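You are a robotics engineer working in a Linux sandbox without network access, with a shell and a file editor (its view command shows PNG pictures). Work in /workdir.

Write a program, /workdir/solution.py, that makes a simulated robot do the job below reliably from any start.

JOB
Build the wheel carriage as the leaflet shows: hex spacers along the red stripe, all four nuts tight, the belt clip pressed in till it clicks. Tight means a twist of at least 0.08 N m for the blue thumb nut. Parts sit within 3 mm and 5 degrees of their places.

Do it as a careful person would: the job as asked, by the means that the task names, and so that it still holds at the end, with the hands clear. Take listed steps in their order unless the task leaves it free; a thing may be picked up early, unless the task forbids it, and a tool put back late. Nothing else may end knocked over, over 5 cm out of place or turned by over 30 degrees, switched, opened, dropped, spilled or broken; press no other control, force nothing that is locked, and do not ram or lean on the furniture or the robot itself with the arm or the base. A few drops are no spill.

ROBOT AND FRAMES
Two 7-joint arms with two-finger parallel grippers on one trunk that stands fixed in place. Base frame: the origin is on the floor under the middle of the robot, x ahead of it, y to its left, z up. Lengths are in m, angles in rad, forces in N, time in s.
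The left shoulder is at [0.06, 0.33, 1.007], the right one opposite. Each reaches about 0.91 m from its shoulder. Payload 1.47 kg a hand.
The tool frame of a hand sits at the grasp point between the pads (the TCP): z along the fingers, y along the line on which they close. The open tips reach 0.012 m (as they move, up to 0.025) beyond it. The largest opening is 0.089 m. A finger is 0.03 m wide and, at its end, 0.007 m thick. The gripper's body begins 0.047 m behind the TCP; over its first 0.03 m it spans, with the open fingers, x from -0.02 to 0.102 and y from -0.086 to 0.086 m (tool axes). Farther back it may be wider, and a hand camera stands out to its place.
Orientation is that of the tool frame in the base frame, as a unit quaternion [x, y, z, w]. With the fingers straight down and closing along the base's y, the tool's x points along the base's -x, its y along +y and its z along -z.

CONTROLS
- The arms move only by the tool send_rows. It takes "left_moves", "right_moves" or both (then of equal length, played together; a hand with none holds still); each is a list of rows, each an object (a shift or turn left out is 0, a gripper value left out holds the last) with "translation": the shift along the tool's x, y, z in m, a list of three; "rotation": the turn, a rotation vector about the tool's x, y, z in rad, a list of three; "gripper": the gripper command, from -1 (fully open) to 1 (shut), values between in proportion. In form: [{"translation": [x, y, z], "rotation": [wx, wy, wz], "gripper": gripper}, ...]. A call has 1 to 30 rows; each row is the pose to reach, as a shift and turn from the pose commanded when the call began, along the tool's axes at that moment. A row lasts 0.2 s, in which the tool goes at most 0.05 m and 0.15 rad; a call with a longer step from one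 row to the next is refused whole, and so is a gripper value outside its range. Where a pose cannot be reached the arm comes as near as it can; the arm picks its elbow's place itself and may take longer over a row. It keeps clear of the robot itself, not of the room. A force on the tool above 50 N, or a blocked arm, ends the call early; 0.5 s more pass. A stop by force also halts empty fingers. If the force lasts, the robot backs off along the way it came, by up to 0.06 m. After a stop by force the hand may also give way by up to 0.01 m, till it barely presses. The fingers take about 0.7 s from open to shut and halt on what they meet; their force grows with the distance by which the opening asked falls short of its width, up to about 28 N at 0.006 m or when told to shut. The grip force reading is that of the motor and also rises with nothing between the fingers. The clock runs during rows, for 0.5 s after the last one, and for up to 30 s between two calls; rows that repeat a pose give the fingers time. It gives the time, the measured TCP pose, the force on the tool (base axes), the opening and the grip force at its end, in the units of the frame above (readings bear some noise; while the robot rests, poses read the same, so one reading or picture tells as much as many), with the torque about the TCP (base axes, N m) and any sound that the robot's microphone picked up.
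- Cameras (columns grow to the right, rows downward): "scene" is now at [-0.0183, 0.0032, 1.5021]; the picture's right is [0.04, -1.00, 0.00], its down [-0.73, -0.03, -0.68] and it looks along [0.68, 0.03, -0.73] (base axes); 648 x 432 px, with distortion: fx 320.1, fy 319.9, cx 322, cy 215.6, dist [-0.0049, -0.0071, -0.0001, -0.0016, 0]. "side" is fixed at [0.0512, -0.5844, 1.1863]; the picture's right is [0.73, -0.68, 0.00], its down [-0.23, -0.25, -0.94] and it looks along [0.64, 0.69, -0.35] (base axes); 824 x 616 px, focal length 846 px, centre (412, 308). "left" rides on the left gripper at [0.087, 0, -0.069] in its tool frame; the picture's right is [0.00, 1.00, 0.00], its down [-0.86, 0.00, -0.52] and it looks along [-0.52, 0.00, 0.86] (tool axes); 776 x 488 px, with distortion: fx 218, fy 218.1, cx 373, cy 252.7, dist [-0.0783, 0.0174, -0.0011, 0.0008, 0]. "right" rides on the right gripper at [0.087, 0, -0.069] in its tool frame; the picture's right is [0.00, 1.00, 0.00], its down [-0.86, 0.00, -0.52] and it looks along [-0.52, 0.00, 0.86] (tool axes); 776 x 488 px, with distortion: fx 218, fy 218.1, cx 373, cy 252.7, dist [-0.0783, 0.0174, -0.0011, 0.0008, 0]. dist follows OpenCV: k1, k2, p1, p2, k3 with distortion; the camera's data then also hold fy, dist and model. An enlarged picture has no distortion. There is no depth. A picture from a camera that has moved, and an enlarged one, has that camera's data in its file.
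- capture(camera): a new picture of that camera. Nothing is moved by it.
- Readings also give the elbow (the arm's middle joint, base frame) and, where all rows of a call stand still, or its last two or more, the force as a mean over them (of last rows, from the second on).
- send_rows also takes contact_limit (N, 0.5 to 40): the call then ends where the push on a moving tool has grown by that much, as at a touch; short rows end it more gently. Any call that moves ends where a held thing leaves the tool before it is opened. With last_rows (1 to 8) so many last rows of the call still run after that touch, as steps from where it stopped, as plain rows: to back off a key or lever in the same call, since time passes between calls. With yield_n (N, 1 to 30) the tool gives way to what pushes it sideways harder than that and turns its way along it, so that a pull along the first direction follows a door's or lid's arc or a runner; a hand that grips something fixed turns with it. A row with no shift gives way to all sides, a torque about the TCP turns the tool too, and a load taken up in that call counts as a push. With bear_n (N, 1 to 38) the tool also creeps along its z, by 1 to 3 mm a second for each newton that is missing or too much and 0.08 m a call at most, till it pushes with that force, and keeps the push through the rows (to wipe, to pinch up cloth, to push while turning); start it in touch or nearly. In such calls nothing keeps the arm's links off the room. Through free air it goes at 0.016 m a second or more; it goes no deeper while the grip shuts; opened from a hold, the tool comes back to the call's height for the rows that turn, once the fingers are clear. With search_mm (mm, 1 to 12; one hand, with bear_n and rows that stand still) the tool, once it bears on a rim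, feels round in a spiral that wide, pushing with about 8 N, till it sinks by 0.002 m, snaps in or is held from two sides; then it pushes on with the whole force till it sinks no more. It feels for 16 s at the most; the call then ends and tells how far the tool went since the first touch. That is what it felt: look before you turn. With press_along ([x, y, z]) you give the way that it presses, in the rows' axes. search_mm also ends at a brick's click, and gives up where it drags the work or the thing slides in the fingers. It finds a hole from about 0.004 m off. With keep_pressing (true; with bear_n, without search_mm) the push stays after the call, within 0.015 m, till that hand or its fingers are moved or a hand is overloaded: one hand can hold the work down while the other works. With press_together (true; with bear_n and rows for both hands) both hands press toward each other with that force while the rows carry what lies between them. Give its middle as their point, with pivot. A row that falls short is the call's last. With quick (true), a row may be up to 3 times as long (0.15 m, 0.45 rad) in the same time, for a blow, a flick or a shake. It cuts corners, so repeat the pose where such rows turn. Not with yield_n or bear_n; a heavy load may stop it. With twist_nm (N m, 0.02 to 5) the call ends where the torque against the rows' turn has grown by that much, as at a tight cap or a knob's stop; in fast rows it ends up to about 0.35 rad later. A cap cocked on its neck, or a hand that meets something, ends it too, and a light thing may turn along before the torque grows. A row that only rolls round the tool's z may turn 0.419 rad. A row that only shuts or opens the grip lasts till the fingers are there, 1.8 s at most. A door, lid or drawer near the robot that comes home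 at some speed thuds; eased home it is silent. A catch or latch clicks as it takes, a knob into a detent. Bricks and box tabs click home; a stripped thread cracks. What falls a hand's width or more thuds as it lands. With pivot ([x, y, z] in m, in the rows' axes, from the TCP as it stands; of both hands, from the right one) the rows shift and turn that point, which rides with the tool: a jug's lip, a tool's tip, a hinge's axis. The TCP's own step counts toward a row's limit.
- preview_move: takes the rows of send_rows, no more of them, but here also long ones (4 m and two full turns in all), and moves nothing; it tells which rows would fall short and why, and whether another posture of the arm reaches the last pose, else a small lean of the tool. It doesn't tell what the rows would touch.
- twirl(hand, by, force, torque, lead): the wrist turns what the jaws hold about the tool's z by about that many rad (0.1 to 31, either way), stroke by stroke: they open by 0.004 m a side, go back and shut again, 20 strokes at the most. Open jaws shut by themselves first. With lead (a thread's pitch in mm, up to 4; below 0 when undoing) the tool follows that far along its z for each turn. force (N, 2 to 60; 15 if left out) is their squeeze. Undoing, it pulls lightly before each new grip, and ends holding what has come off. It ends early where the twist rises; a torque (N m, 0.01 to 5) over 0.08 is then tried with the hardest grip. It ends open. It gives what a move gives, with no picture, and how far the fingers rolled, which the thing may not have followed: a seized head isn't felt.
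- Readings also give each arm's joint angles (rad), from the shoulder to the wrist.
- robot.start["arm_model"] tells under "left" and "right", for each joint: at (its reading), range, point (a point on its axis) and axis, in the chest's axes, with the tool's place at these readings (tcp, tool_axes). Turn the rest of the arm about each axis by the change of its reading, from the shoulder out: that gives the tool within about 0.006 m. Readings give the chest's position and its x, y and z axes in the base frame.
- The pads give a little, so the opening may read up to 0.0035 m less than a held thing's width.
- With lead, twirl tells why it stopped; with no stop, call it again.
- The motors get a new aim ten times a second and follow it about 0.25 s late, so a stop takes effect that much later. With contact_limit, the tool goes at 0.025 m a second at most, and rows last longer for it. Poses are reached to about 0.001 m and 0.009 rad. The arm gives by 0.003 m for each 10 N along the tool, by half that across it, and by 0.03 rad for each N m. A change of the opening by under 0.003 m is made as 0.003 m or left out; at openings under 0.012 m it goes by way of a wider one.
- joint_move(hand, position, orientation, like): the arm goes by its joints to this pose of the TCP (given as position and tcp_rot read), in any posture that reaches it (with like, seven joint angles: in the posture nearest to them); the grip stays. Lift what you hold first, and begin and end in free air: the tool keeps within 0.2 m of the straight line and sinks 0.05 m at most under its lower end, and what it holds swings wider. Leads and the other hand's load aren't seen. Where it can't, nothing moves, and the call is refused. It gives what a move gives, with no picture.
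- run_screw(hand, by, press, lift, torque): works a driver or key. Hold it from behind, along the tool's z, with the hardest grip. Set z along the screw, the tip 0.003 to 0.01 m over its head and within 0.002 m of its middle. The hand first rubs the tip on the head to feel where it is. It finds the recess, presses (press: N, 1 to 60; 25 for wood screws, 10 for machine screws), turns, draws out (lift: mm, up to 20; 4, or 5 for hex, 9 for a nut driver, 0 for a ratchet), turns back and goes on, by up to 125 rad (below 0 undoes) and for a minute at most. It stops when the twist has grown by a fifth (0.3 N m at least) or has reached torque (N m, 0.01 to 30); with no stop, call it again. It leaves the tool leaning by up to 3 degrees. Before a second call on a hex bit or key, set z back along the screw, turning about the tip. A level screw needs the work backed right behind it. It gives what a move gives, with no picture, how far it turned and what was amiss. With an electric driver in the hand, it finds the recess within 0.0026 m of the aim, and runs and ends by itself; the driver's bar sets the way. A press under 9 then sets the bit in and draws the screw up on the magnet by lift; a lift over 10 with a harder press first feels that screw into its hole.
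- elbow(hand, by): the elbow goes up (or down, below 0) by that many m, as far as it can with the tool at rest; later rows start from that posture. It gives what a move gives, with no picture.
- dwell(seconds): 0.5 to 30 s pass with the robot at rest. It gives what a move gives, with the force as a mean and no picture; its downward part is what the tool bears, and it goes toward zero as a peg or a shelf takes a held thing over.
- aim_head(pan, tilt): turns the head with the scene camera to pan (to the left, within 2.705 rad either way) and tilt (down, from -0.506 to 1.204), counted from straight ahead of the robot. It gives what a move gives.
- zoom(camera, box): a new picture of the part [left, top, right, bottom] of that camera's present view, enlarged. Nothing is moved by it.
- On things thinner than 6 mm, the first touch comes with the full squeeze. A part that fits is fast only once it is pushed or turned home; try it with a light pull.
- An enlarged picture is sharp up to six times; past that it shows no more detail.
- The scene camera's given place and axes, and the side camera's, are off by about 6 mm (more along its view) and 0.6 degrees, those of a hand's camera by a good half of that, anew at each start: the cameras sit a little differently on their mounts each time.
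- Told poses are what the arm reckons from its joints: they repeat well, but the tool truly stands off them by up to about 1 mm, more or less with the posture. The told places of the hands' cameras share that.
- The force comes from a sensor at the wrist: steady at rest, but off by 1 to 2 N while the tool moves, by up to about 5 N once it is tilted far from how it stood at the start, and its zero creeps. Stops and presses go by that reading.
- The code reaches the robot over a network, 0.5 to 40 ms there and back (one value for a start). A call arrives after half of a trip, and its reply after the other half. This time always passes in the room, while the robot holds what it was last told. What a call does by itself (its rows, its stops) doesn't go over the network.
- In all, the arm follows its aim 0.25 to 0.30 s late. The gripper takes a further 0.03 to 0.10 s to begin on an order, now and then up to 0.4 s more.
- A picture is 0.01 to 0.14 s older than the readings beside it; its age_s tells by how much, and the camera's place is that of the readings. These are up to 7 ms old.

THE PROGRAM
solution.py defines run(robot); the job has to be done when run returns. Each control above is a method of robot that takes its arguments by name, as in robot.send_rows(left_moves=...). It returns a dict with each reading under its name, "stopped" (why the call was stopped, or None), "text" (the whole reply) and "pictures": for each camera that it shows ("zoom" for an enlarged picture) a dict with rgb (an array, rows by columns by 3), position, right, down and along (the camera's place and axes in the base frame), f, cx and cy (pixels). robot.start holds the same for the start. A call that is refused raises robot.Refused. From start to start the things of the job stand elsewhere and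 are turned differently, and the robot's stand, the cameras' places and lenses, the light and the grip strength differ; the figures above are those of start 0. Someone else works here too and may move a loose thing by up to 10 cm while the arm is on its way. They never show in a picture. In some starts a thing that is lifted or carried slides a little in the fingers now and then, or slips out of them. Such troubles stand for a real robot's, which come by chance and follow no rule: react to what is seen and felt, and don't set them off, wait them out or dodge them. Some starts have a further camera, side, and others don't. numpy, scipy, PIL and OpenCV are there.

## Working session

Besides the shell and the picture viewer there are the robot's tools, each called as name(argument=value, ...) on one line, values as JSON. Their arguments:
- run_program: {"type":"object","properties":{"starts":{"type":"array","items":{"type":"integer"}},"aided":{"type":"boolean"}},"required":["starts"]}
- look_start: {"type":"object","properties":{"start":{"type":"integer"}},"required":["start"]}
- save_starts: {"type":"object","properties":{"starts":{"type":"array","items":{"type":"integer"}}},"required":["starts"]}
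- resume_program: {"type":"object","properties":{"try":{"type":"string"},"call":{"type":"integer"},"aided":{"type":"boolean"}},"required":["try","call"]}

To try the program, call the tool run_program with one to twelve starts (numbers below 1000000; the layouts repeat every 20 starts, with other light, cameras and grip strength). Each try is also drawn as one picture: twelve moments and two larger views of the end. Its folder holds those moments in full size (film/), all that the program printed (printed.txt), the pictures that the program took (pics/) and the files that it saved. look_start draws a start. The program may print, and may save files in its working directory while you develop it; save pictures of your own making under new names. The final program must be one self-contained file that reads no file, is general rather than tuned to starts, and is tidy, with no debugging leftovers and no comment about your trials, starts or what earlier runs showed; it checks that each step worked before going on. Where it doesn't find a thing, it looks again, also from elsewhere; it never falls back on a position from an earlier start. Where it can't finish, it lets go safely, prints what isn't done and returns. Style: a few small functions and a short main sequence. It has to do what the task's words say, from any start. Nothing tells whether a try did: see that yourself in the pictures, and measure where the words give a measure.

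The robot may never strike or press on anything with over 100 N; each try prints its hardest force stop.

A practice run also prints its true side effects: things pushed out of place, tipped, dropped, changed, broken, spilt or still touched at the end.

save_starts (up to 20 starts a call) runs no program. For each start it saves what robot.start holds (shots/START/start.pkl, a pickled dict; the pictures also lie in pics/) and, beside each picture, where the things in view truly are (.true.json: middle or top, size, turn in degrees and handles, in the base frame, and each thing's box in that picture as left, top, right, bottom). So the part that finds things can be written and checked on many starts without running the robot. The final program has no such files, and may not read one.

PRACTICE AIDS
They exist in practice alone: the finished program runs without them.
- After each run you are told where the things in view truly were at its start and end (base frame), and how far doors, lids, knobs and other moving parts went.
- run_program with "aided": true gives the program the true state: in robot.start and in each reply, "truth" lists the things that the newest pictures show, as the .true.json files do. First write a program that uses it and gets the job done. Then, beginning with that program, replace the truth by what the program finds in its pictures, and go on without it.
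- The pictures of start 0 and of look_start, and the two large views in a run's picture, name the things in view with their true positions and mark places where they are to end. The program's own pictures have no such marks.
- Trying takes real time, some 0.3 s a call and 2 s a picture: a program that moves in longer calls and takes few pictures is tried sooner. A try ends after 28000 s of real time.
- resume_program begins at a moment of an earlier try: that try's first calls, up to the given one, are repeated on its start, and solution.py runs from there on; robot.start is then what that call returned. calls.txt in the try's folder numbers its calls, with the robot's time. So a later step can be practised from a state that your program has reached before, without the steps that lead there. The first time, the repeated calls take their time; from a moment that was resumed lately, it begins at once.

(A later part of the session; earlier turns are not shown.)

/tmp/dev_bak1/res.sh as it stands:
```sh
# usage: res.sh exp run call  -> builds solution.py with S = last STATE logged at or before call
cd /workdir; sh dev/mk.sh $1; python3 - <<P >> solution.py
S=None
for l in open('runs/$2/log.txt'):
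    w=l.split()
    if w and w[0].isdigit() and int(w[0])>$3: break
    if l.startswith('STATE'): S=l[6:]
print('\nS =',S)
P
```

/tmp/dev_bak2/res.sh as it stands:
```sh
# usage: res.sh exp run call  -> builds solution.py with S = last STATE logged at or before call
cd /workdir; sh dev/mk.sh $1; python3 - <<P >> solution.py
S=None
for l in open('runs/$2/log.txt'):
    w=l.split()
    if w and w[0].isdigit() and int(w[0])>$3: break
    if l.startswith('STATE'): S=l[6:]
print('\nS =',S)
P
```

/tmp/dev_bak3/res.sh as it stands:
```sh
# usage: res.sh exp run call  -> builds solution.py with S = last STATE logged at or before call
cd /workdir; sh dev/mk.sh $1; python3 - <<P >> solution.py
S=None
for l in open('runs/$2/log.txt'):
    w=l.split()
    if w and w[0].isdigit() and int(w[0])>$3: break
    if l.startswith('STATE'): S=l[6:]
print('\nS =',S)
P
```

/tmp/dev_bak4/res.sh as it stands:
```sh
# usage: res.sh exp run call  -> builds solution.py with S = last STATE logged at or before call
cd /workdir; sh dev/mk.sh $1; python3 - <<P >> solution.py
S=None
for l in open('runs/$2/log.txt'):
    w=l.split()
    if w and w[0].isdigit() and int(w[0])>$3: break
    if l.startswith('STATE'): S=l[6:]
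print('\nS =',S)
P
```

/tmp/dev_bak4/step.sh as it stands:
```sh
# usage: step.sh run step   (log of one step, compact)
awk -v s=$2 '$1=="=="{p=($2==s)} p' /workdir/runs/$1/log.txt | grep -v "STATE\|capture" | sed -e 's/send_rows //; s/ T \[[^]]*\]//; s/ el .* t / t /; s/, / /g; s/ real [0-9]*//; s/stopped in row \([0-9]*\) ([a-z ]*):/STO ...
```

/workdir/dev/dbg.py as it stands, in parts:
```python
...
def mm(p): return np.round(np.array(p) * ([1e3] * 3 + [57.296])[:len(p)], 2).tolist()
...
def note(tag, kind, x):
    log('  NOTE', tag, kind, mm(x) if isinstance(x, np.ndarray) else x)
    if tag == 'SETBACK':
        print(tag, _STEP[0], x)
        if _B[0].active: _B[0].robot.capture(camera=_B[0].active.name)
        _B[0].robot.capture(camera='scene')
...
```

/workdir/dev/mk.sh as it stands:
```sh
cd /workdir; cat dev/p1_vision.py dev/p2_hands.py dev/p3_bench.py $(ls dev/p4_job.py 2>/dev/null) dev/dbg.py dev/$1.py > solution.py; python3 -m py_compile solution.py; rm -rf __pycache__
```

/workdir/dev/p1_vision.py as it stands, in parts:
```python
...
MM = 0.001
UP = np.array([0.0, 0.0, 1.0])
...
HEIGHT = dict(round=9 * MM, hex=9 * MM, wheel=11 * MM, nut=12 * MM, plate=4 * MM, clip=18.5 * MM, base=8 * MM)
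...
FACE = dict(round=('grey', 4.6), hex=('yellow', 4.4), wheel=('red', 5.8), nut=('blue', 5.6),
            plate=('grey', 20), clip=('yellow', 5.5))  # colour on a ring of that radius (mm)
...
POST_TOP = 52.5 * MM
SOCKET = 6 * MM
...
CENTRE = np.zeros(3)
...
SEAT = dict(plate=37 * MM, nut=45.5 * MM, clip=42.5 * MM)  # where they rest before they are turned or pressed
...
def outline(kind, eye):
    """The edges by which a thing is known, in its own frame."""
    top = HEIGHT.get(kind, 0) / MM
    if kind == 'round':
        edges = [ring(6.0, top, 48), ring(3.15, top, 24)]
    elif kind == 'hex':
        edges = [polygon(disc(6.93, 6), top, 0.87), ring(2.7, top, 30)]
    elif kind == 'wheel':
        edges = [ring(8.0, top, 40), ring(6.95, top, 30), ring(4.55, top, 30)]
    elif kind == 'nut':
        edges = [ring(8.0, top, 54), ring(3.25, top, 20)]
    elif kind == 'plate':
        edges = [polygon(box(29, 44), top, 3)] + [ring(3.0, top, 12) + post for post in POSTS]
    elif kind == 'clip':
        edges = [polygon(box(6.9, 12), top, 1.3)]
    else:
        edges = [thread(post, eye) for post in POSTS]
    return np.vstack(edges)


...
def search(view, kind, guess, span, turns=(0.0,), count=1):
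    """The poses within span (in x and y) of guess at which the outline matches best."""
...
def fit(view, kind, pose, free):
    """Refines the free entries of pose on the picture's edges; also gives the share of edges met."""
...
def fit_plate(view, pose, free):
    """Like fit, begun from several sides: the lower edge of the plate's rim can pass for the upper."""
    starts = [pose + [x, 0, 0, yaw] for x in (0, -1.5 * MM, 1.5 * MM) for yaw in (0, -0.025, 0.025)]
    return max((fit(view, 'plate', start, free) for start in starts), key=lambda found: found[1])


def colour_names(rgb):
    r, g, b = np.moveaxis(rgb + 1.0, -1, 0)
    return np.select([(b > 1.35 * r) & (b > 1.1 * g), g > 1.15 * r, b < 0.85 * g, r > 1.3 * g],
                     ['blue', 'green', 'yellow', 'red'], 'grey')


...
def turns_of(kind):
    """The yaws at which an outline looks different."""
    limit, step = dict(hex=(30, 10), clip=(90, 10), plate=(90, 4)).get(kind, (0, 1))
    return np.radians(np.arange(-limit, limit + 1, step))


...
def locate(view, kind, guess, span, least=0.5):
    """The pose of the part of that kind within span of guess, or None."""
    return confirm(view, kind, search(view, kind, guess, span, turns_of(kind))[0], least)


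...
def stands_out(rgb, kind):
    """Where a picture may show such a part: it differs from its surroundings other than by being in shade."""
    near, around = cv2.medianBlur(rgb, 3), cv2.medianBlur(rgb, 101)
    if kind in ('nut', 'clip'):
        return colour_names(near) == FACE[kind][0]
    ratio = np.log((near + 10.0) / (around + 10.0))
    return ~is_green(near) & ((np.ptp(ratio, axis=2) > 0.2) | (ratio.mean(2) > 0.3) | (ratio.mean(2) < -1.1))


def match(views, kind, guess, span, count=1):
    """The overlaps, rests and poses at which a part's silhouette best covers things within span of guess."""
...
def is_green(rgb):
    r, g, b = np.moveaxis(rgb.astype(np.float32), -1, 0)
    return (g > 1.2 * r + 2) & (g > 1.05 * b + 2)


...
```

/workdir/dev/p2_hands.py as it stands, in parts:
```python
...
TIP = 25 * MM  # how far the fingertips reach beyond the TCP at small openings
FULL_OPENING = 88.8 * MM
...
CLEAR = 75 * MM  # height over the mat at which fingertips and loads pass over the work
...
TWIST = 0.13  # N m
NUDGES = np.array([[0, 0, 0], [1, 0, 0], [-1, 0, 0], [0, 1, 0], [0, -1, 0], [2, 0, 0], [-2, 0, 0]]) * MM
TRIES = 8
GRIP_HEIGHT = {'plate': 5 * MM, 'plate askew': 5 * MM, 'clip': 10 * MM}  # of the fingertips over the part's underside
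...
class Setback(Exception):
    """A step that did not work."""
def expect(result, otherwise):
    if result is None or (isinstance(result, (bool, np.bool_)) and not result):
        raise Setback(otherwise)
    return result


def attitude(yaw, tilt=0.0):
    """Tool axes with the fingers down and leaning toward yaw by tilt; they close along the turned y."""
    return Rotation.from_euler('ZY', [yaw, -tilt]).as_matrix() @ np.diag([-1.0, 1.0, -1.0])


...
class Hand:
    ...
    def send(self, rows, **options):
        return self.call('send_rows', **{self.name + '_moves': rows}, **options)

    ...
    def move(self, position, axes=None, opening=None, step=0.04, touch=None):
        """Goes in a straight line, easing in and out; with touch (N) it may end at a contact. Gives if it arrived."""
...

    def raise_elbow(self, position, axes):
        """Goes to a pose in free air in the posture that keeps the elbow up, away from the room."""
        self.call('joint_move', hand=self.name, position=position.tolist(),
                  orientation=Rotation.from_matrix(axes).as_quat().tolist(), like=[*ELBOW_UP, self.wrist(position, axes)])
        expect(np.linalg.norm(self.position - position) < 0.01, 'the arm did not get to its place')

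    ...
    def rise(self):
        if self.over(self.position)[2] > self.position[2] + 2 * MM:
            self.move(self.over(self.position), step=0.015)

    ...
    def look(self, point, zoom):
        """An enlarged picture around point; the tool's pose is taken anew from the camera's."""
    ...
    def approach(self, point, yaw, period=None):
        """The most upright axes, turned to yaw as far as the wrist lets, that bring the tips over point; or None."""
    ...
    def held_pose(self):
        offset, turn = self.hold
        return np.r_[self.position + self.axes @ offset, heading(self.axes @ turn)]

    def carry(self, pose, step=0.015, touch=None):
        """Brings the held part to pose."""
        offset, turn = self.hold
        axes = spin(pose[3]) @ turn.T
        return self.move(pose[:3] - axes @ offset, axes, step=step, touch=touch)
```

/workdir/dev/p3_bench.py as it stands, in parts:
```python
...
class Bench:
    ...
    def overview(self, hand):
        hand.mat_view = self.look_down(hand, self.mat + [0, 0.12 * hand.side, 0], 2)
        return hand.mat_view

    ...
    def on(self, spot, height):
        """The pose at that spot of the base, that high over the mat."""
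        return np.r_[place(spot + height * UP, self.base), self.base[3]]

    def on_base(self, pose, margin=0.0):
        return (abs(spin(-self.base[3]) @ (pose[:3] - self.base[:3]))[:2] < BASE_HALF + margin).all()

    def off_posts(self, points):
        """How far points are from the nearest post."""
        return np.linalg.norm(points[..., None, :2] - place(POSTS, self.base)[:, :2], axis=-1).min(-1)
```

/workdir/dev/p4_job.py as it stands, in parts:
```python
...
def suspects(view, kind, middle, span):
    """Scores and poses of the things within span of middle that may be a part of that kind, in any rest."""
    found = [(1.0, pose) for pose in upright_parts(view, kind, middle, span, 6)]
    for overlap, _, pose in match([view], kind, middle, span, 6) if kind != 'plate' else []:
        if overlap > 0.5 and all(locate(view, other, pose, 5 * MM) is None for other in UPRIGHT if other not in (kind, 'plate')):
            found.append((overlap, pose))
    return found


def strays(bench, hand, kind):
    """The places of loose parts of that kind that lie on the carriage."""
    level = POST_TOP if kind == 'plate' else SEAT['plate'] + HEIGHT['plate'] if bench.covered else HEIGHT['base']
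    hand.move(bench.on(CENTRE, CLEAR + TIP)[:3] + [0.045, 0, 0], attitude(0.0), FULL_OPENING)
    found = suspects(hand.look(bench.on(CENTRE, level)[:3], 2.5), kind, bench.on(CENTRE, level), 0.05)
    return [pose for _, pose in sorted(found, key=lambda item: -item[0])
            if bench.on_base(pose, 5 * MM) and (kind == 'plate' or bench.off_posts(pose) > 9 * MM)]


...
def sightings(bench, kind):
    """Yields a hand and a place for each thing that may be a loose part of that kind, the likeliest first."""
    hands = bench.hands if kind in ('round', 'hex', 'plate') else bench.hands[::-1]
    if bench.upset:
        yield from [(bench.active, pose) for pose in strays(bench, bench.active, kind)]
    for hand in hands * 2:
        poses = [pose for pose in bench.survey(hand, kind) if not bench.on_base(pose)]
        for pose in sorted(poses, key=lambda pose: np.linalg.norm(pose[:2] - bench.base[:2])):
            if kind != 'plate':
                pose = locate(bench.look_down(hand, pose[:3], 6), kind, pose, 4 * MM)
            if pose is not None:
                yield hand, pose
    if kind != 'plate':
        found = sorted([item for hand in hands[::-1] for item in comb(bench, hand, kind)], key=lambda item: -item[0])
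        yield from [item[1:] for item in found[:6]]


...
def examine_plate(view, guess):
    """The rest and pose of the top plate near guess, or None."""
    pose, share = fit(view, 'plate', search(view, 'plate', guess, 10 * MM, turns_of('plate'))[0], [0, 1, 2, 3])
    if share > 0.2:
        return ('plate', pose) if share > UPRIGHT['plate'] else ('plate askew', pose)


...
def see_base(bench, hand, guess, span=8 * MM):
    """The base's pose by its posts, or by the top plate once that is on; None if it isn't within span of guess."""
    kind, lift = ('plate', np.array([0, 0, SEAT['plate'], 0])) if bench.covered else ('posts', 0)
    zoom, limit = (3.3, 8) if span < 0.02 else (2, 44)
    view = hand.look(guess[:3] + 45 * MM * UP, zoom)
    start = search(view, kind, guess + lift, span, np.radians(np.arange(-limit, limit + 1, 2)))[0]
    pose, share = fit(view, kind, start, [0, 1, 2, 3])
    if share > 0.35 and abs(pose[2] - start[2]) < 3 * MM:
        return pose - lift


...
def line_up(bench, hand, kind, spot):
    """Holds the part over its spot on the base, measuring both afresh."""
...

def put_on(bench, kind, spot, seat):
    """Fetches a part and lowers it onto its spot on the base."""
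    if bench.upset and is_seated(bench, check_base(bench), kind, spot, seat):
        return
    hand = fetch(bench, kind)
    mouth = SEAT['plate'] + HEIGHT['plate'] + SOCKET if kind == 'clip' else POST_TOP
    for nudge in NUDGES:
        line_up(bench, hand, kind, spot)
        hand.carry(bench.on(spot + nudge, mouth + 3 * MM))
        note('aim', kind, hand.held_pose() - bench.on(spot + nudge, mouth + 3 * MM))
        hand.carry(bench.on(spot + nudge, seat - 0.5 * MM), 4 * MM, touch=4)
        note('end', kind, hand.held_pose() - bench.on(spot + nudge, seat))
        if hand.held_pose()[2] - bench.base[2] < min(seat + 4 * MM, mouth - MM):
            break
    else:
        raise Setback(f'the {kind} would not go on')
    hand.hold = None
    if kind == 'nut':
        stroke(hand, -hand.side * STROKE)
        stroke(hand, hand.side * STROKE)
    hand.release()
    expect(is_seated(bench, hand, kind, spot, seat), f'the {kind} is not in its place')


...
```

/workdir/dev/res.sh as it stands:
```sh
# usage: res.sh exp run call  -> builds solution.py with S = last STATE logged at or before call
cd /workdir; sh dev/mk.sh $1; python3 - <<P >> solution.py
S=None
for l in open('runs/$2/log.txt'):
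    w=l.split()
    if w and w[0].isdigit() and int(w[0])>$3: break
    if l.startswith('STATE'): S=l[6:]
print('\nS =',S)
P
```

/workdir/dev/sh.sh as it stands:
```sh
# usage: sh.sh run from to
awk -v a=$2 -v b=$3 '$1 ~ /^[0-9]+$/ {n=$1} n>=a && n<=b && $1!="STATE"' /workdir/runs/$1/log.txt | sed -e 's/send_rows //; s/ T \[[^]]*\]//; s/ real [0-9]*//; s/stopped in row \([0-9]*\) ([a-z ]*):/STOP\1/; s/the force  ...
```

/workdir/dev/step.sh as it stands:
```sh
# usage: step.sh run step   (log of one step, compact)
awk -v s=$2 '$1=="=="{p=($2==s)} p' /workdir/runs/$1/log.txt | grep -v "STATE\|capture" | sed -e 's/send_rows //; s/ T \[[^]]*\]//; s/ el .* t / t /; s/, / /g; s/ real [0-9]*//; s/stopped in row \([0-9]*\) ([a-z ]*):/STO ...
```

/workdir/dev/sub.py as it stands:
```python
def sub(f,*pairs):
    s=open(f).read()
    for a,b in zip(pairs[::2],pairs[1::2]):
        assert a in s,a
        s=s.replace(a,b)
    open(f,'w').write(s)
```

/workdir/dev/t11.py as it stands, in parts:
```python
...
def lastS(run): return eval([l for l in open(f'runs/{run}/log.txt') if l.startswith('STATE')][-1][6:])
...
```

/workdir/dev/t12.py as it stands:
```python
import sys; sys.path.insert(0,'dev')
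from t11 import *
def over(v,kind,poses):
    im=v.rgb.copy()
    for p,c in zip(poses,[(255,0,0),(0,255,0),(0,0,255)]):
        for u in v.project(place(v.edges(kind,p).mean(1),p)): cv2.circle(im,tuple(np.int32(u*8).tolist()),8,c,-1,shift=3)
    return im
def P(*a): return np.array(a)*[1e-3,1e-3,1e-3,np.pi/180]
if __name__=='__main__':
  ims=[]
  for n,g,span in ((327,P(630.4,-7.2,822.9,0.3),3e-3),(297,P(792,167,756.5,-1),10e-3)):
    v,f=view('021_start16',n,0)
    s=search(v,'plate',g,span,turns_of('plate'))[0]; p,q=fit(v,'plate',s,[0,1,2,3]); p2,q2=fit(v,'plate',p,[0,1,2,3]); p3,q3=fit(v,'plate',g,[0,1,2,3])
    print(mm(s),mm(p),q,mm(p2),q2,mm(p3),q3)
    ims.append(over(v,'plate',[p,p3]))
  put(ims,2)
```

```bash
cd /workdir; cat > /tmp/ed.py <<'E'
import sys; sys.path.insert(0,'dev')
from sub import sub
sub('dev/p1_vision.py',
'''    if kind in ('nut', 'clip'):
        return colour_names(near) == FACE[kind][0]
''','',
'''    return ~is_green(near) & ((np.ptp(ratio, axis=2) > 0.2) | (ratio.mean(2) > 0.3) | (ratio.mean(2) < -1.1))
''','''    possible = colour_names(near) == FACE[kind][0] if kind in ('nut', 'clip') else ~is_green(near)
    return possible & ((np.ptp(ratio, axis=2) > 0.2) | (ratio.mean(2) > 0.3) | (ratio.mean(2) < -1.1))
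''')
sub('dev/p2_hands.py','''NUDGES = np.array([[0, 0, 0], [1, 0, 0], [-1, 0, 0], [0, 1, 0], [0, -1, 0], [2, 0, 0], [-2, 0, 0]]) * MM
''','''SLACK = dict(nut=2.2 * MM, clip=1.8 * MM)  # how far over its seat a part may end; 1.2 mm for the others
''',
'''    def raise_elbow(''','''    def feel_for_hole(self):
        self.send([{}] * 3, bear_n=4, search_mm=3, press_along=(self.axes.T @ -UP).tolist())

    def raise_elbow(''')
sub('dev/p4_job.py',
'''    level = POST_TOP if kind == 'plate' else SEAT['plate'] + HEIGHT['plate'] if bench.covered else HEIGHT['base']
    hand.move(bench.on(CENTRE, CLEAR + TIP)[:3] + [0.045, 0, 0], attitude(0.0), FULL_OPENING)
    found = suspects(hand.look(bench.on(CENTRE, level)[:3], 2.5), kind, bench.on(CENTRE, level), 0.05)
    return [pose for _, pose in sorted(found, key=lambda item: -item[0])
            if bench.on_base(pose, 5 * MM) and (kind == 'plate' or bench.off_posts(pose) > 9 * MM)]
''','''    middle = bench.on(CENTRE, SEAT['plate'] + HEIGHT['plate'] if bench.covered else HEIGHT['base'])
    beyond = bench.base[:3] + [0.045, 0, 0]
    bench.overview(hand)
    hand.move(hand.over(beyond), hand.approach(beyond, 0.0), FULL_OPENING)
    found = sorted(suspects(hand.look(middle[:3], 2.5), kind, middle, 0.05), key=lambda item: -item[0])
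    return [pose for _, pose in found if bench.on_base(pose, 5 * MM) and bench.off_posts(pose) > 9 * MM]
''',
"in match([view], kind, middle, span, 6) if kind != 'plate' else []:","in match([view], kind, middle, span, 6):",
"    if bench.upset:\n        yield from","    if bench.upset and kind != 'plate':\n        yield from",
'''    if kind != 'plate':
        found = sorted(''','''    if kind == 'plate':
        yield from [(bench.left, bench.on(CENTRE, height)) for height in (SEAT['plate'] + 2 * MM, POST_TOP)]
    else:
        found = sorted(''',
'''    pose, share = fit(view, 'plate', search(view, 'plate', guess, 10 * MM, turns_of('plate'))[0], [0, 1, 2, 3])
    if share > 0.2:
''','''    pose, share = fit_plate(view, search(view, 'plate', guess, 30 * MM, turns_of('plate'))[0], [0, 1, 2, 3])
    if share > 0.33:
''',
'''    view = hand.look(guess[:3] + 45 * MM * UP, zoom)
    start = search(view, kind, guess + lift, span, np.radians(np.arange(-limit, limit + 1, 2)))[0]
    pose, share = fit(view, kind, start, [0, 1, 2, 3])
    if share > 0.35 and abs(pose[2] - start[2]) < 3 * MM:
        return pose - lift
''','''    guess = np.r_[guess[:2], hand.floor + SEAT['plate'] * bench.covered, guess[3]]
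    view = hand.look(np.r_[guess[:2], hand.floor + 45 * MM], zoom)
    start = search(view, kind, guess, span, np.radians(np.arange(-limit, limit + 1, 2)))[0]
    pose, share = fit_plate(view, start, [0, 1, 3]) if bench.covered else fit(view, kind, start, [0, 1, 2, 3])
    if share > 0.35 and abs(pose[2] - start[2]) < 3 * MM:
        return np.r_[pose[:2], hand.floor, pose[3]]
''',
'''    kind, lift = ('plate', np.array([0, 0, SEAT['plate'], 0])) if bench.covered else ('posts', 0)
''','''    kind = 'plate' if bench.covered else 'posts'
''',
'''def put_on(bench, kind, spot, seat):
    """Fetches a part and lowers it onto its spot on the base."""
''','''def lower(bench, hand, kind, spot, seat):
    """Lowers the held part onto its spot, feeling for the hole where it catches; gives if it got to its seat."""
    mouth = SEAT['plate'] + HEIGHT['plate'] + SOCKET if kind == 'clip' else POST_TOP
    line_up(bench, hand, kind, spot)
    hand.carry(bench.on(spot, mouth + 3 * MM))
    note('aim', kind, hand.held_pose() - bench.on(spot, mouth + 3 * MM))
    hand.carry(bench.on(spot, seat - 0.5 * MM), 4 * MM, touch=4)
    for tries_left in (3, 2, 1, 0):
        note('end', kind, hand.held_pose() - bench.on(spot, seat))
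        if hand.held_pose()[2] - hand.floor < seat + SLACK.get(kind, 1.2 * MM):
            return True
        if tries_left:
            hand.feel_for_hole()
    hand.rise()
    return False


def put_on(bench, kind, spot, seat):
    """Fetches a part and sets it on its spot on the base; a nut is given its first turn."""
''',
'''    mouth = SEAT['plate'] + HEIGHT['plate'] + SOCKET if kind == 'clip' else POST_TOP
    for nudge in NUDGES:
        line_up(bench, hand, kind, spot)
        hand.carry(bench.on(spot + nudge, mouth + 3 * MM))
        note('aim', kind, hand.held_pose() - bench.on(spot + nudge, mouth + 3 * MM))
        hand.carry(bench.on(spot + nudge, seat - 0.5 * MM), 4 * MM, touch=4)
        note('end', kind, hand.held_pose() - bench.on(spot + nudge, seat))
        if hand.held_pose()[2] - bench.base[2] < min(seat + 4 * MM, mouth - MM):
            break
    else:
        raise Setback(f'the {kind} would not go on')
''','''    expect(any(lower(bench, hand, kind, spot, seat) for _ in range(2)), f'the {kind} would not go on')
''')
E
python3 /tmp/ed.py; sh dev/mk.sh full; python3 dev/t11.py 2>&1 | cut -c1-200 | head -5; cat > /tmp/t.py <<'E'
import sys; sys.path.insert(0,'dev')
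from t12 import *
run='021_start14'; base=np.array(lastS(run)[1])
for n in (351,369):
    v,f=view(run,n,1); m=np.r_[base[:2],f+0.041,base[3]]
    print(n,[(round(float(q),2),mm(p-m)) for q,p in suspects(v,'nut',m,0.05)])
for n,g,span in ((327,P(630.4,-7.2,822.9,0.3),3e-3),(352,P(630.4,-7.2,822.9,0.3),3e-3),(377,P(630.4,-7.2,822.9,0.3),3e-3)):
    v,f=view('021_start16',n,0); t=time.time(); print(n,mm(locate(v,'plate',g,span,0.25)),time.time()-t)
for n,g in ((297,P(792,167,756.5,-1)),(308,P(683,177,748,-1))):
    v,f=view('021_start16',n,0); t=time.time(); r=examine_plate(v,g); print(n,r[0],mm(r[1]),time.time()-t)
E
python3 /tmp/t.py; sh dev/sh.sh 021_start13 424 436 150
```

```text
020_start10 [(0.88, 'nut on its side', [749.5, -53.5, 747.69, 52.5])] [(1.0, [761.91, -28.7, 747.69, 0.0]), (0.87, [750.0, -53.5, 747.69, 52.5]), (0.5, [758.0, -53.0, 747.69, 7.5])] 1.2
020_start10 [(0.92, 'nut on its side', [702.5, -31.0, 747.69, 105.0])] [(0.92, [702.5, -31.0, 747.69, 105.0])] 0.8
020_start7 [(0.95, 'clip', [776.0, -172.5, 748.99, 0.0])] [(1.0, [775.51, -172.74, 748.99, -3.55]), (0.95, [776.0, -173.0, 748.99, 172.5]), (0.76, [784.0, -173.5, 748.99, 187.5]), (0.68, [770.5, -167.
019_start3 [(0.75, 'round on its side', [626.0, 187.0, 747.58, 150.0])] [(1.0, [625.32, 186.88, 747.58, 0.0]), (1.0, [654.74, 184.37, 747.58, 0.0]), (0.75, [626.0, 187.0, 747.58, 150.0]), (0.74, [656.
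019_start6 [(0.9, 'hex on its side', [761.5, 70.5, 748.66, 105.0])] [(0.9, [761.5, 70.5, 748.66, 105.0])] 0.6
351 [(0.84, [21.0, 19.0, 0.0, 90.23])]
369 [(0.86, [12.0, 22.5, 0.0, 90.23])]
327 [630.96, -7.09, 824.05, 0.78] 0.9483497142791748
352 [629.93, -7.26, 824.29, -0.1] 0.9151971340179443
377 [630.09, -7.22, 824.32, 0.23] 0.9602639675140381
297 plate [806.4, 166.17, 757.12, -1.39] 0.9650704860687256
308 plate [692.42, 177.7, 748.3, -1.43] 0.8793268203735352
424 right 5  p [614.1 -45.4 830.9] e [0.6 -0.1 -0.3] F [0.9 -1.3 0.3] w 16.0 27.7 el [0.29 -0.29 1.2] q7 -2.436 t 697.8  
  NOTE aim nut [0.21 -0.02 0.44 0.13]
425 right 8 {'cl': 4} p [614.1 -45.5 821.5] e [0.1 -0.1 -0.2] F [0.9 -1.3 0.7] w 16.0 27.4 el [0.29 -0.29 1.19] q7 -2.426 t 700.0 STOP8 F
  NOTE end nut [0.21 -0.07 1.04 -0.33]
426 right 11  p [613.8 -45.0 821.3] e [150.9 0.1 0.1] F [0.4 -0.4 2.7] w 16.0 28.2 el [0.25 -0.21 1.2] q7 0.922 t 702.7  
427 right 11  p [614.0 -45.2 821.2] e [0.1 0.1 -0.3] F [0.7 -0.7 0.2] w 22.1 0.0 el [0.29 -0.29 1.19] q7 -2.414 t 706.1  
428 right 1  p [614.3 -45.4 821.2] e [0.1 0.0 -0.3] F [0.6 -1.0 0.5] w 28.8 0.0 el [0.29 -0.29 1.19] q7 -2.414 t 707.1  
429 right 6  p [614.7 -45.6 849.3] e [0.0 0.0 -0.3] F [0.6 -0.8 0.5] w 28.8 0.0 el [0.28 -0.29 1.2] q7 -2.428 t 708.9  
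430 zoom right 
    fit nut [615.69 -45.75 794.55 0.11] share 0.74
  NOTE seated nut [1.53 -0.15 0.0 0.0]
== 19 tighten_pair 
431 right 5  p [633.8 -14.5 848.8] e [0.0 0.1 0.2] F [0.8 -1.5 0.3] w 88.4 0.1 el [0.3 -0.27 1.17] q7 -2.419 t 710.5  
432 zoom right 
    fit plate [634.67 -13.79 786.01 0.26] share 0.58
433 right 15  p [580.1 -261.8 965.7] e [0.1 0.2 0.3] F [0.5 -0.8 0.3] w 88.4 0.1 el [0.17 -0.34 1.28] q7 -2.923 t 714.3  
434 right 30  p [580.3 -262.2 965.4] e [-135.0 0.2 0.3] F [0.6 -1.0 0.5] w 88.4 0.0 el [0.17 -0.33 1.29] q7 -0.604 t 720.9  
435 right 30  p [579.8 -262.2 965.3] e [89.8 0.2 0.2] F [0.6 -0.8 0.4] w 88.4 0.0 el [0.17 -0.32 1.28] q7 1.724 t 727.5  
436 left 4  p [580.1 237.2 965.2] e [5.7 -0.1 0.2] F [0.3 0.3 -0.1] w 88.8 0.1 el [0.17 0.33 1.28] q7 -2.793 t 728.9  
```

```bash
cd /workdir; sh dev/res.sh cont 021_start13 430; tail -2 solution.py | cut -c1-400
```

```text
S = [[0.7199999237060548, -0.012500076293945228, 0.7450000000000002], [0.6341013744197417, -0.013556281757808045, 0.7490482556336878, 0.00197943935663592], [([0.006963941224131062, -0.004842295377843235, -0.0025831678981668538, 0.001460615687393886, 0.003086648317783283, -0.004010192225100938], 0.7480926694695895, None), ([-0.00014482782456557987, 0.0022652125376900136, 0.0008155532027636532, 0.00
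```

resume_program(try="021_start13", call=430)

```text
start 13: the program ran to its end; ended at 1256 s after 216 calls; force stops 0; side effects: none; picture: runs/023_start13/film.png
truly, at the start (base frame, m): carriage base plate middle [0.74, -0.01, 0.774], turned -89.0 degrees; round spacer middle [0.624, 0.083, 0.752], turned -89.0 degrees; round spacer middle [0.622, 0.175, 0.752], turned -89.0 degrees; black guide wheel middle [0.632, -0.102, 0.753], turned -89.0 degrees; round spacer middle [0.623, 0.129, 0.752], turned -89.0 degrees; round spacer middle [0.621, 0.221, 0.752], turned -89.0 degrees; black guide wheel middle [0.633, -0.157, 0.753], turned -89.0 degrees; brass hex spacer middle [0.679, 0.084, 0.752], turned -89.0 degrees; brass hex spacer middle [0.677, 0.176, 0.752], turned -89.0 degrees; black guide wheel middle [0.634, -0.212, 0.753], turned -89.0 degrees; brass hex spacer middle [0.678, 0.13, 0.752], turned -89.0 degrees; brass hex spacer middle [0.676, 0.222, 0.752], turned -89.0 degrees; black guide wheel middle [0.635, -0.267, 0.753], turned -89.0 degrees; carriage top plate middle [0.792, 0.166, 0.762], turned -89.0 degrees; blue thumb nut middle [0.697, -0.106, 0.754], turned -89.0 degrees; blue thumb nut middle [0.698, -0.158, 0.754], turned -89.0 degrees
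truly, at the end (base frame, m): carriage base plate middle [0.636, -0.012, 0.774], turned -89.0 degrees; round spacer middle [0.615, 0.02, 0.76], turned -68.0 degrees; round spacer middle [0.615, 0.02, 0.78], turned -77.0 degrees; black guide wheel middle [0.655, 0.02, 0.77], turned -58.0 degrees; round spacer middle [0.616, -0.044, 0.76], turned -72.0 degrees; round spacer middle [0.616, -0.044, 0.78], turned -80.0 degrees; black guide wheel middle [0.656, -0.044, 0.77], turned -99.0 degrees; brass hex spacer middle [0.655, 0.02, 0.76], turned -88.0 degrees; brass hex spacer middle [0.655, 0.02, 0.78], turned -92.0 degrees; black guide wheel middle [0.615, 0.02, 0.77], turned -93.0 degrees; brass hex spacer middle [0.656, -0.044, 0.76], turned -90.0 degrees; brass hex spacer middle [0.656, -0.044, 0.78], turned -92.0 degrees; black guide wheel middle [0.616, -0.044, 0.77], turned -11.0 degrees; carriage top plate middle [0.636, -0.012, 0.79], turned -90.0 degrees; blue thumb nut middle [0.655, 0.02, 0.796], turned -104.0 degrees; blue thumb nut middle [0.656, -0.044, 0.796], turned -92.0 degrees
SETBACK 20 a nut is not tight
done
```

```bash
cd /workdir; ls runs | tail -3; for s in 19 20 21 22; do sh dev/step.sh 023_start13 $s 140 | grep -v "^ *fit" ; done > /tmp/o.txt; wc -l /tmp/o.txt; sed -n 1,75p /tmp/o.txt
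```

```text
022_start14
022_start15
023_start13
230 /tmp/o.txt
== 19 tighten_pair 
4 right 5  p [633.2 -14.6 848.9] e [0.1 0.1 0.3] F [0.8 -1.0 0.4] w 88.4 0.0 t 711.6  
5 zoom right 
6 right 15  p [580.6 -262.4 964.8] e [0.1 0.1 0.3] F [0.7 -0.8 0.0] w 88.4 0.1 t 715.6  
7 right 30  p [580.0 -261.8 964.7] e [-135.0 0.1 0.3] F [0.2 -1.0 0.6] w 88.4 0.1 t 722.2  
8 right 30  p [579.7 -262.6 965.2] e [90.2 0.1 0.1] F [0.6 -0.6 0.3] w 88.4 0.0 t 728.8  
9 left 4  p [579.9 237.4 965.2] e [5.7 -0.1 0.2] F [0.4 0.4 0.1] w 88.8 0.1 t 730.2  
10 left 30  p [580.0 237.4 964.9] e [138.1 0.1 0.3] F [0.4 0.4 0.0] w 88.8 0.0 t 736.8  
11 left 30  p [579.8 237.9 965.1] e [-90.3 0.3 -0.0] F [0.5 0.5 -0.1] w 88.8 0.0 t 743.3  
12 joint_move left 0 {'position': [0.5799999237060548 0.23749992370605477 0.9650000000000002] 'orientation': [0.7071067811865475 0.707106781
13 right 11  p [636.5 -118.7 859.0] e [90.4 -37.4 -0.1] F [0.2 -0.6 0.2] w 80.4 0.1 t 747.3  
14 right 16 {'cl': 3} p [634.1 -71.2 793.9] e [90.4 -37.4 -0.1] F [0.6 -0.8 0.2] w 80.4 0.3 t 752.0  
15 right 1  p [634.1 -71.0 794.3] e [90.3 -36.9 -0.1] F [0.2 -0.6 0.0] w 58.0 27.6 t 753.8  
16 left 14  p [653.6 17.9 848.6] e [-89.8 -0.2 -0.0] F [0.6 0.5 0.0] w 21.6 0.1 t 757.2  
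17 zoom left 
  NOTE nut nut [-0.52 0.71 44.84 0.0]
18 left 8 {'cl': 3} p [655.1 19.6 821.3] e [-89.8 -0.2 -0.0] F [0.2 0.5 -0.1] w 21.6 0.2 t 759.6  
19 left 4  p [655.1 19.6 823.0] e [-19.5 -0.2 -0.2] F [0.2 0.8 -0.5] w 21.6 0.1 t 761.2  
20 left 11 {'twist_nm': 0.13} p [654.8 20.3 822.3] e [131.4 -0.1 0.0] F [-2.9 2.4 3.9] w 14.7 27.9 t 764.2  
21 left 11  p [655.3 19.2 822.1] e [-19.5 -0.4 -0.1] F [0.6 0.4 -0.2] w 22.1 0.0 t 768.0  
22 left 11 {'twist_nm': 0.13} p [655.0 19.1 821.7] e [130.8 0.0 0.0] F [-0.9 1.1 3.0] w 16.0 28.3 t 771.2  
23 left 11  p [655.7 19.7 822.2] e [-18.9 -0.2 0.2] F [0.6 0.4 -0.1] w 22.1 0.1 t 774.2  
24 left 11 {'twist_nm': 0.13} p [655.2 19.0 821.4] e [131.7 0.2 -0.1] F [-0.2 1.6 1.8] w 15.5 28.0 t 777.2  
25 left 11  p [655.5 20.0 821.9] e [-19.5 -0.1 -0.1] F [0.5 0.2 -0.1] w 22.1 0.1 t 780.2  
26 left 11 {'twist_nm': 0.13} p [655.0 18.9 821.2] e [131.3 0.1 -0.2] F [0.0 0.8 2.5] w 14.7 27.9 t 783.2  
27 left 11  p [655.6 18.8 822.1] e [-19.3 -0.1 -0.1] F [0.7 0.1 0.0] w 22.1 0.1 t 786.2  
28 left 11 {'twist_nm': 0.13} p [655.1 19.0 821.7] e [131.8 -0.0 -0.1] F [-1.1 1.3 3.0] w 16.0 28.7 t 789.2  
29 left 11  p [655.4 18.9 822.5] e [-19.7 -0.2 0.0] F [0.7 0.3 0.1] w 22.1 0.1 t 792.2  
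30 left 11 {'twist_nm': 0.13} p [655.2 18.9 822.0] e [131.2 0.1 -0.2] F [-1.4 1.2 3.0] w 15.5 27.5 t 795.4  
31 left 11  p [655.4 20.1 821.8] e [-19.3 -0.2 -0.2] F [0.8 0.4 -0.1] w 21.6 0.0 t 798.4  
32 left 11 {'twist_nm': 0.13} p [654.9 19.3 822.1] e [131.5 -0.1 0.0] F [-1.3 1.2 3.1] w 14.7 27.6 t 801.3  
33 left 11  p [655.3 19.7 821.7] e [-19.3 -0.1 -0.1] F [0.6 0.5 0.1] w 22.1 0.0 t 804.3  
34 left 11 {'twist_nm': 0.13} p [655.0 19.3 821.3] e [131.3 0.2 -0.2] F [-0.2 0.7 2.2] w 16.0 28.1 t 807.4  
35 left 11  p [654.8 19.4 821.1] e [-19.3 0.0 0.0] F [0.4 0.4 -0.5] w 22.1 0.2 t 810.4  
36 left 11 {'twist_nm': 0.13} p [655.1 19.5 821.8] e [131.3 0.0 0.0] F [-1.5 1.2 3.0] w 15.5 27.7 t 813.4  
37 left 11  p [655.8 19.3 821.8] e [-19.2 -0.2 -0.1] F [0.4 0.4 -0.1] w 22.5 0.1 t 816.4  
38 left 11 {'twist_nm': 0.13} p [655.2 19.0 821.4] e [-91.4 -0.2 0.0] F [0.5 0.4 0.5] w 15.1 27.7 t 818.4 STOP7 T
39 left 6  p [654.8 18.6 821.9] e [-19.5 -0.3 -0.2] F [0.4 0.4 -0.3] w 22.1 0.1 t 820.4  
40 left 8 {'twist_nm': 0.13} p [654.7 18.5 821.8] e [-24.0 -0.1 -0.1] F [-0.7 0.5 0.2] w 15.5 27.6 t 822.0 STOP5 T
41 left 1  p [654.8 18.5 821.8] e [-24.0 -0.1 -0.1] F [0.4 0.5 -0.1] w 22.5 0.1 t 823.0  
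42 left 6  p [654.7 18.5 847.8] e [-24.0 -0.1 -0.1] F [0.6 0.3 -0.1] w 22.9 0.0 t 824.8  
43 left 4  p [654.9 18.8 847.4] e [-89.8 -0.0 0.2] F [0.7 0.5 -0.5] w 22.5 0.0 t 826.2  
44 zoom left 
  NOTE nut nut [-0.09 0.05 39.95 0.0]
45 left 5  p [615.4 17.5 850.0] e [-89.6 -0.6 0.1] F [0.5 0.3 -0.1] w 22.5 0.0 t 827.9  
46 zoom left 
  NOTE nut nut [0.18 0.44 44.59 0.0]
47 left 8 {'cl': 3} p [615.9 18.5 821.4] e [-89.6 0.0 0.0] F [0.6 0.2 -0.1] w 22.5 0.1 t 830.3  
48 left 4  p [616.0 18.9 821.6] e [-19.6 -0.1 -0.1] F [0.3 0.3 -0.5] w 22.5 0.1 t 831.8  
49 left 11 {'twist_nm': 0.13} p [615.3 19.0 821.5] e [131.3 -0.1 0.2] F [-3.0 2.4 4.7] w 15.1 28.1 t 834.8  
50 left 11  p [615.8 18.5 821.9] e [-19.5 -0.1 -0.1] F [0.4 0.3 -0.2] w 22.1 0.0 t 838.2  
51 left 11 {'twist_nm': 0.13} p [615.4 19.4 821.5] e [131.3 -0.1 0.0] F [-2.3 2.4 4.5] w 16.0 27.5 t 841.5  
52 left 11  p [615.4 19.1 821.2] e [-19.5 0.0 0.1] F [0.3 0.5 -0.5] w 22.1 0.0 t 844.9  
53 left 11 {'twist_nm': 0.13} p [615.2 18.7 821.4] e [131.2 -0.3 -0.0] F [-2.8 1.8 4.1] w 14.7 27.0 t 847.9  
54 left 11  p [615.8 18.1 822.1] e [-19.6 -0.2 -0.1] F [0.7 0.1 -0.1] w 22.1 0.0 t 851.4  
55 left 11 {'twist_nm': 0.13} p [615.0 19.1 821.6] e [131.3 -0.1 0.0] F [-3.7 3.5 4.6] w 15.5 28.6 t 854.4  
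56 left 11  p [615.8 18.7 821.9] e [-19.5 0.1 -0.2] F [0.7 0.6 -0.4] w 21.6 0.1 t 857.9  
57 left 11 {'twist_nm': 0.13} p [615.5 18.6 821.5] e [131.2 -0.2 -0.1] F [-3.4 2.0 4.2] w 16.0 27.9 t 860.9  
58 left 11  p [615.8 18.9 821.6] e [-19.5 -0.2 -0.2] F [0.9 0.4 -0.3] w 22.1 0.1 t 864.6  
59 left 11 {'twist_nm': 0.13} p [615.4 18.9 821.4] e [131.2 0.0 0.1] F [-2.2 1.3 3.9] w 14.7 28.1 t 867.6  
60 left 11  p [615.2 17.7 821.7] e [-19.2 -0.3 -0.2] F [1.0 0.3 -0.1] w 22.1 0.0 t 871.0  
61 left 11 {'twist_nm': 0.13} p [615.2 18.7 821.3] e [131.3 -0.3 -0.0] F [-4.0 3.5 4.4] w 16.0 27.7 t 874.4  
62 left 11  p [615.9 18.5 821.7] e [-19.3 -0.1 0.0] F [0.5 0.4 -0.3] w 22.1 0.0 t 877.8  
63 left 11 {'twist_nm': 0.13} p [615.2 19.0 821.3] e [131.3 -0.2 0.1] F [-3.4 3.2 4.4] w 15.5 28.0 t 880.8  
64 left 11  p [615.9 17.7 822.3] e [-19.3 -0.1 0.0] F [0.6 0.1 -0.1] w 21.6 0.0 t 884.2  
65 left 11 {'twist_nm': 0.13} p [615.5 18.8 821.1] e [131.1 -0.1 0.0] F [-2.0 1.3 2.3] w 14.7 27.7 t 887.2  
66 left 11  p [616.0 18.8 822.5] e [-19.1 -0.1 0.0] F [0.3 0.2 0.1] w 22.1 0.1 t 890.1  
67 left 11 {'twist_nm': 0.13} p [614.4 17.6 821.5] e [-88.7 -0.2 -0.0] F [-1.2 -0.3 -0.1] w 15.5 28.0 t 892.2 STOP7 T
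68 left 5  p [615.9 19.1 822.6] e [-19.6 -0.2 -0.1] F [0.7 0.5 0.0] w 21.6 0.1 t 894.0  
69 left 8 {'twist_nm': 0.13} p [615.6 18.8 822.1] e [-31.0 -0.3 -0.2] F [0.1 0.7 0.1] w 15.1 27.9 t 895.8 STOP5 T
70 left 1  p [615.6 18.8 822.1] e [-31.0 -0.3 -0.2] F [0.7 0.2 -0.1] w 22.1 0.0 t 896.8  
71 left 6  p [615.8 18.5 847.8] e [-31.0 -0.3 -0.2] F [0.6 0.3 -0.1] w 22.1 0.0 t 898.6  
72 left 4  p [615.7 19.0 847.5] e [-89.8 -0.2 0.1] F [0.6 0.3 -0.4] w 22.1 0.1 t 900.0  
73 zoom left 
  NOTE nut nut [0.26 0.84 40.37 0.0]
```

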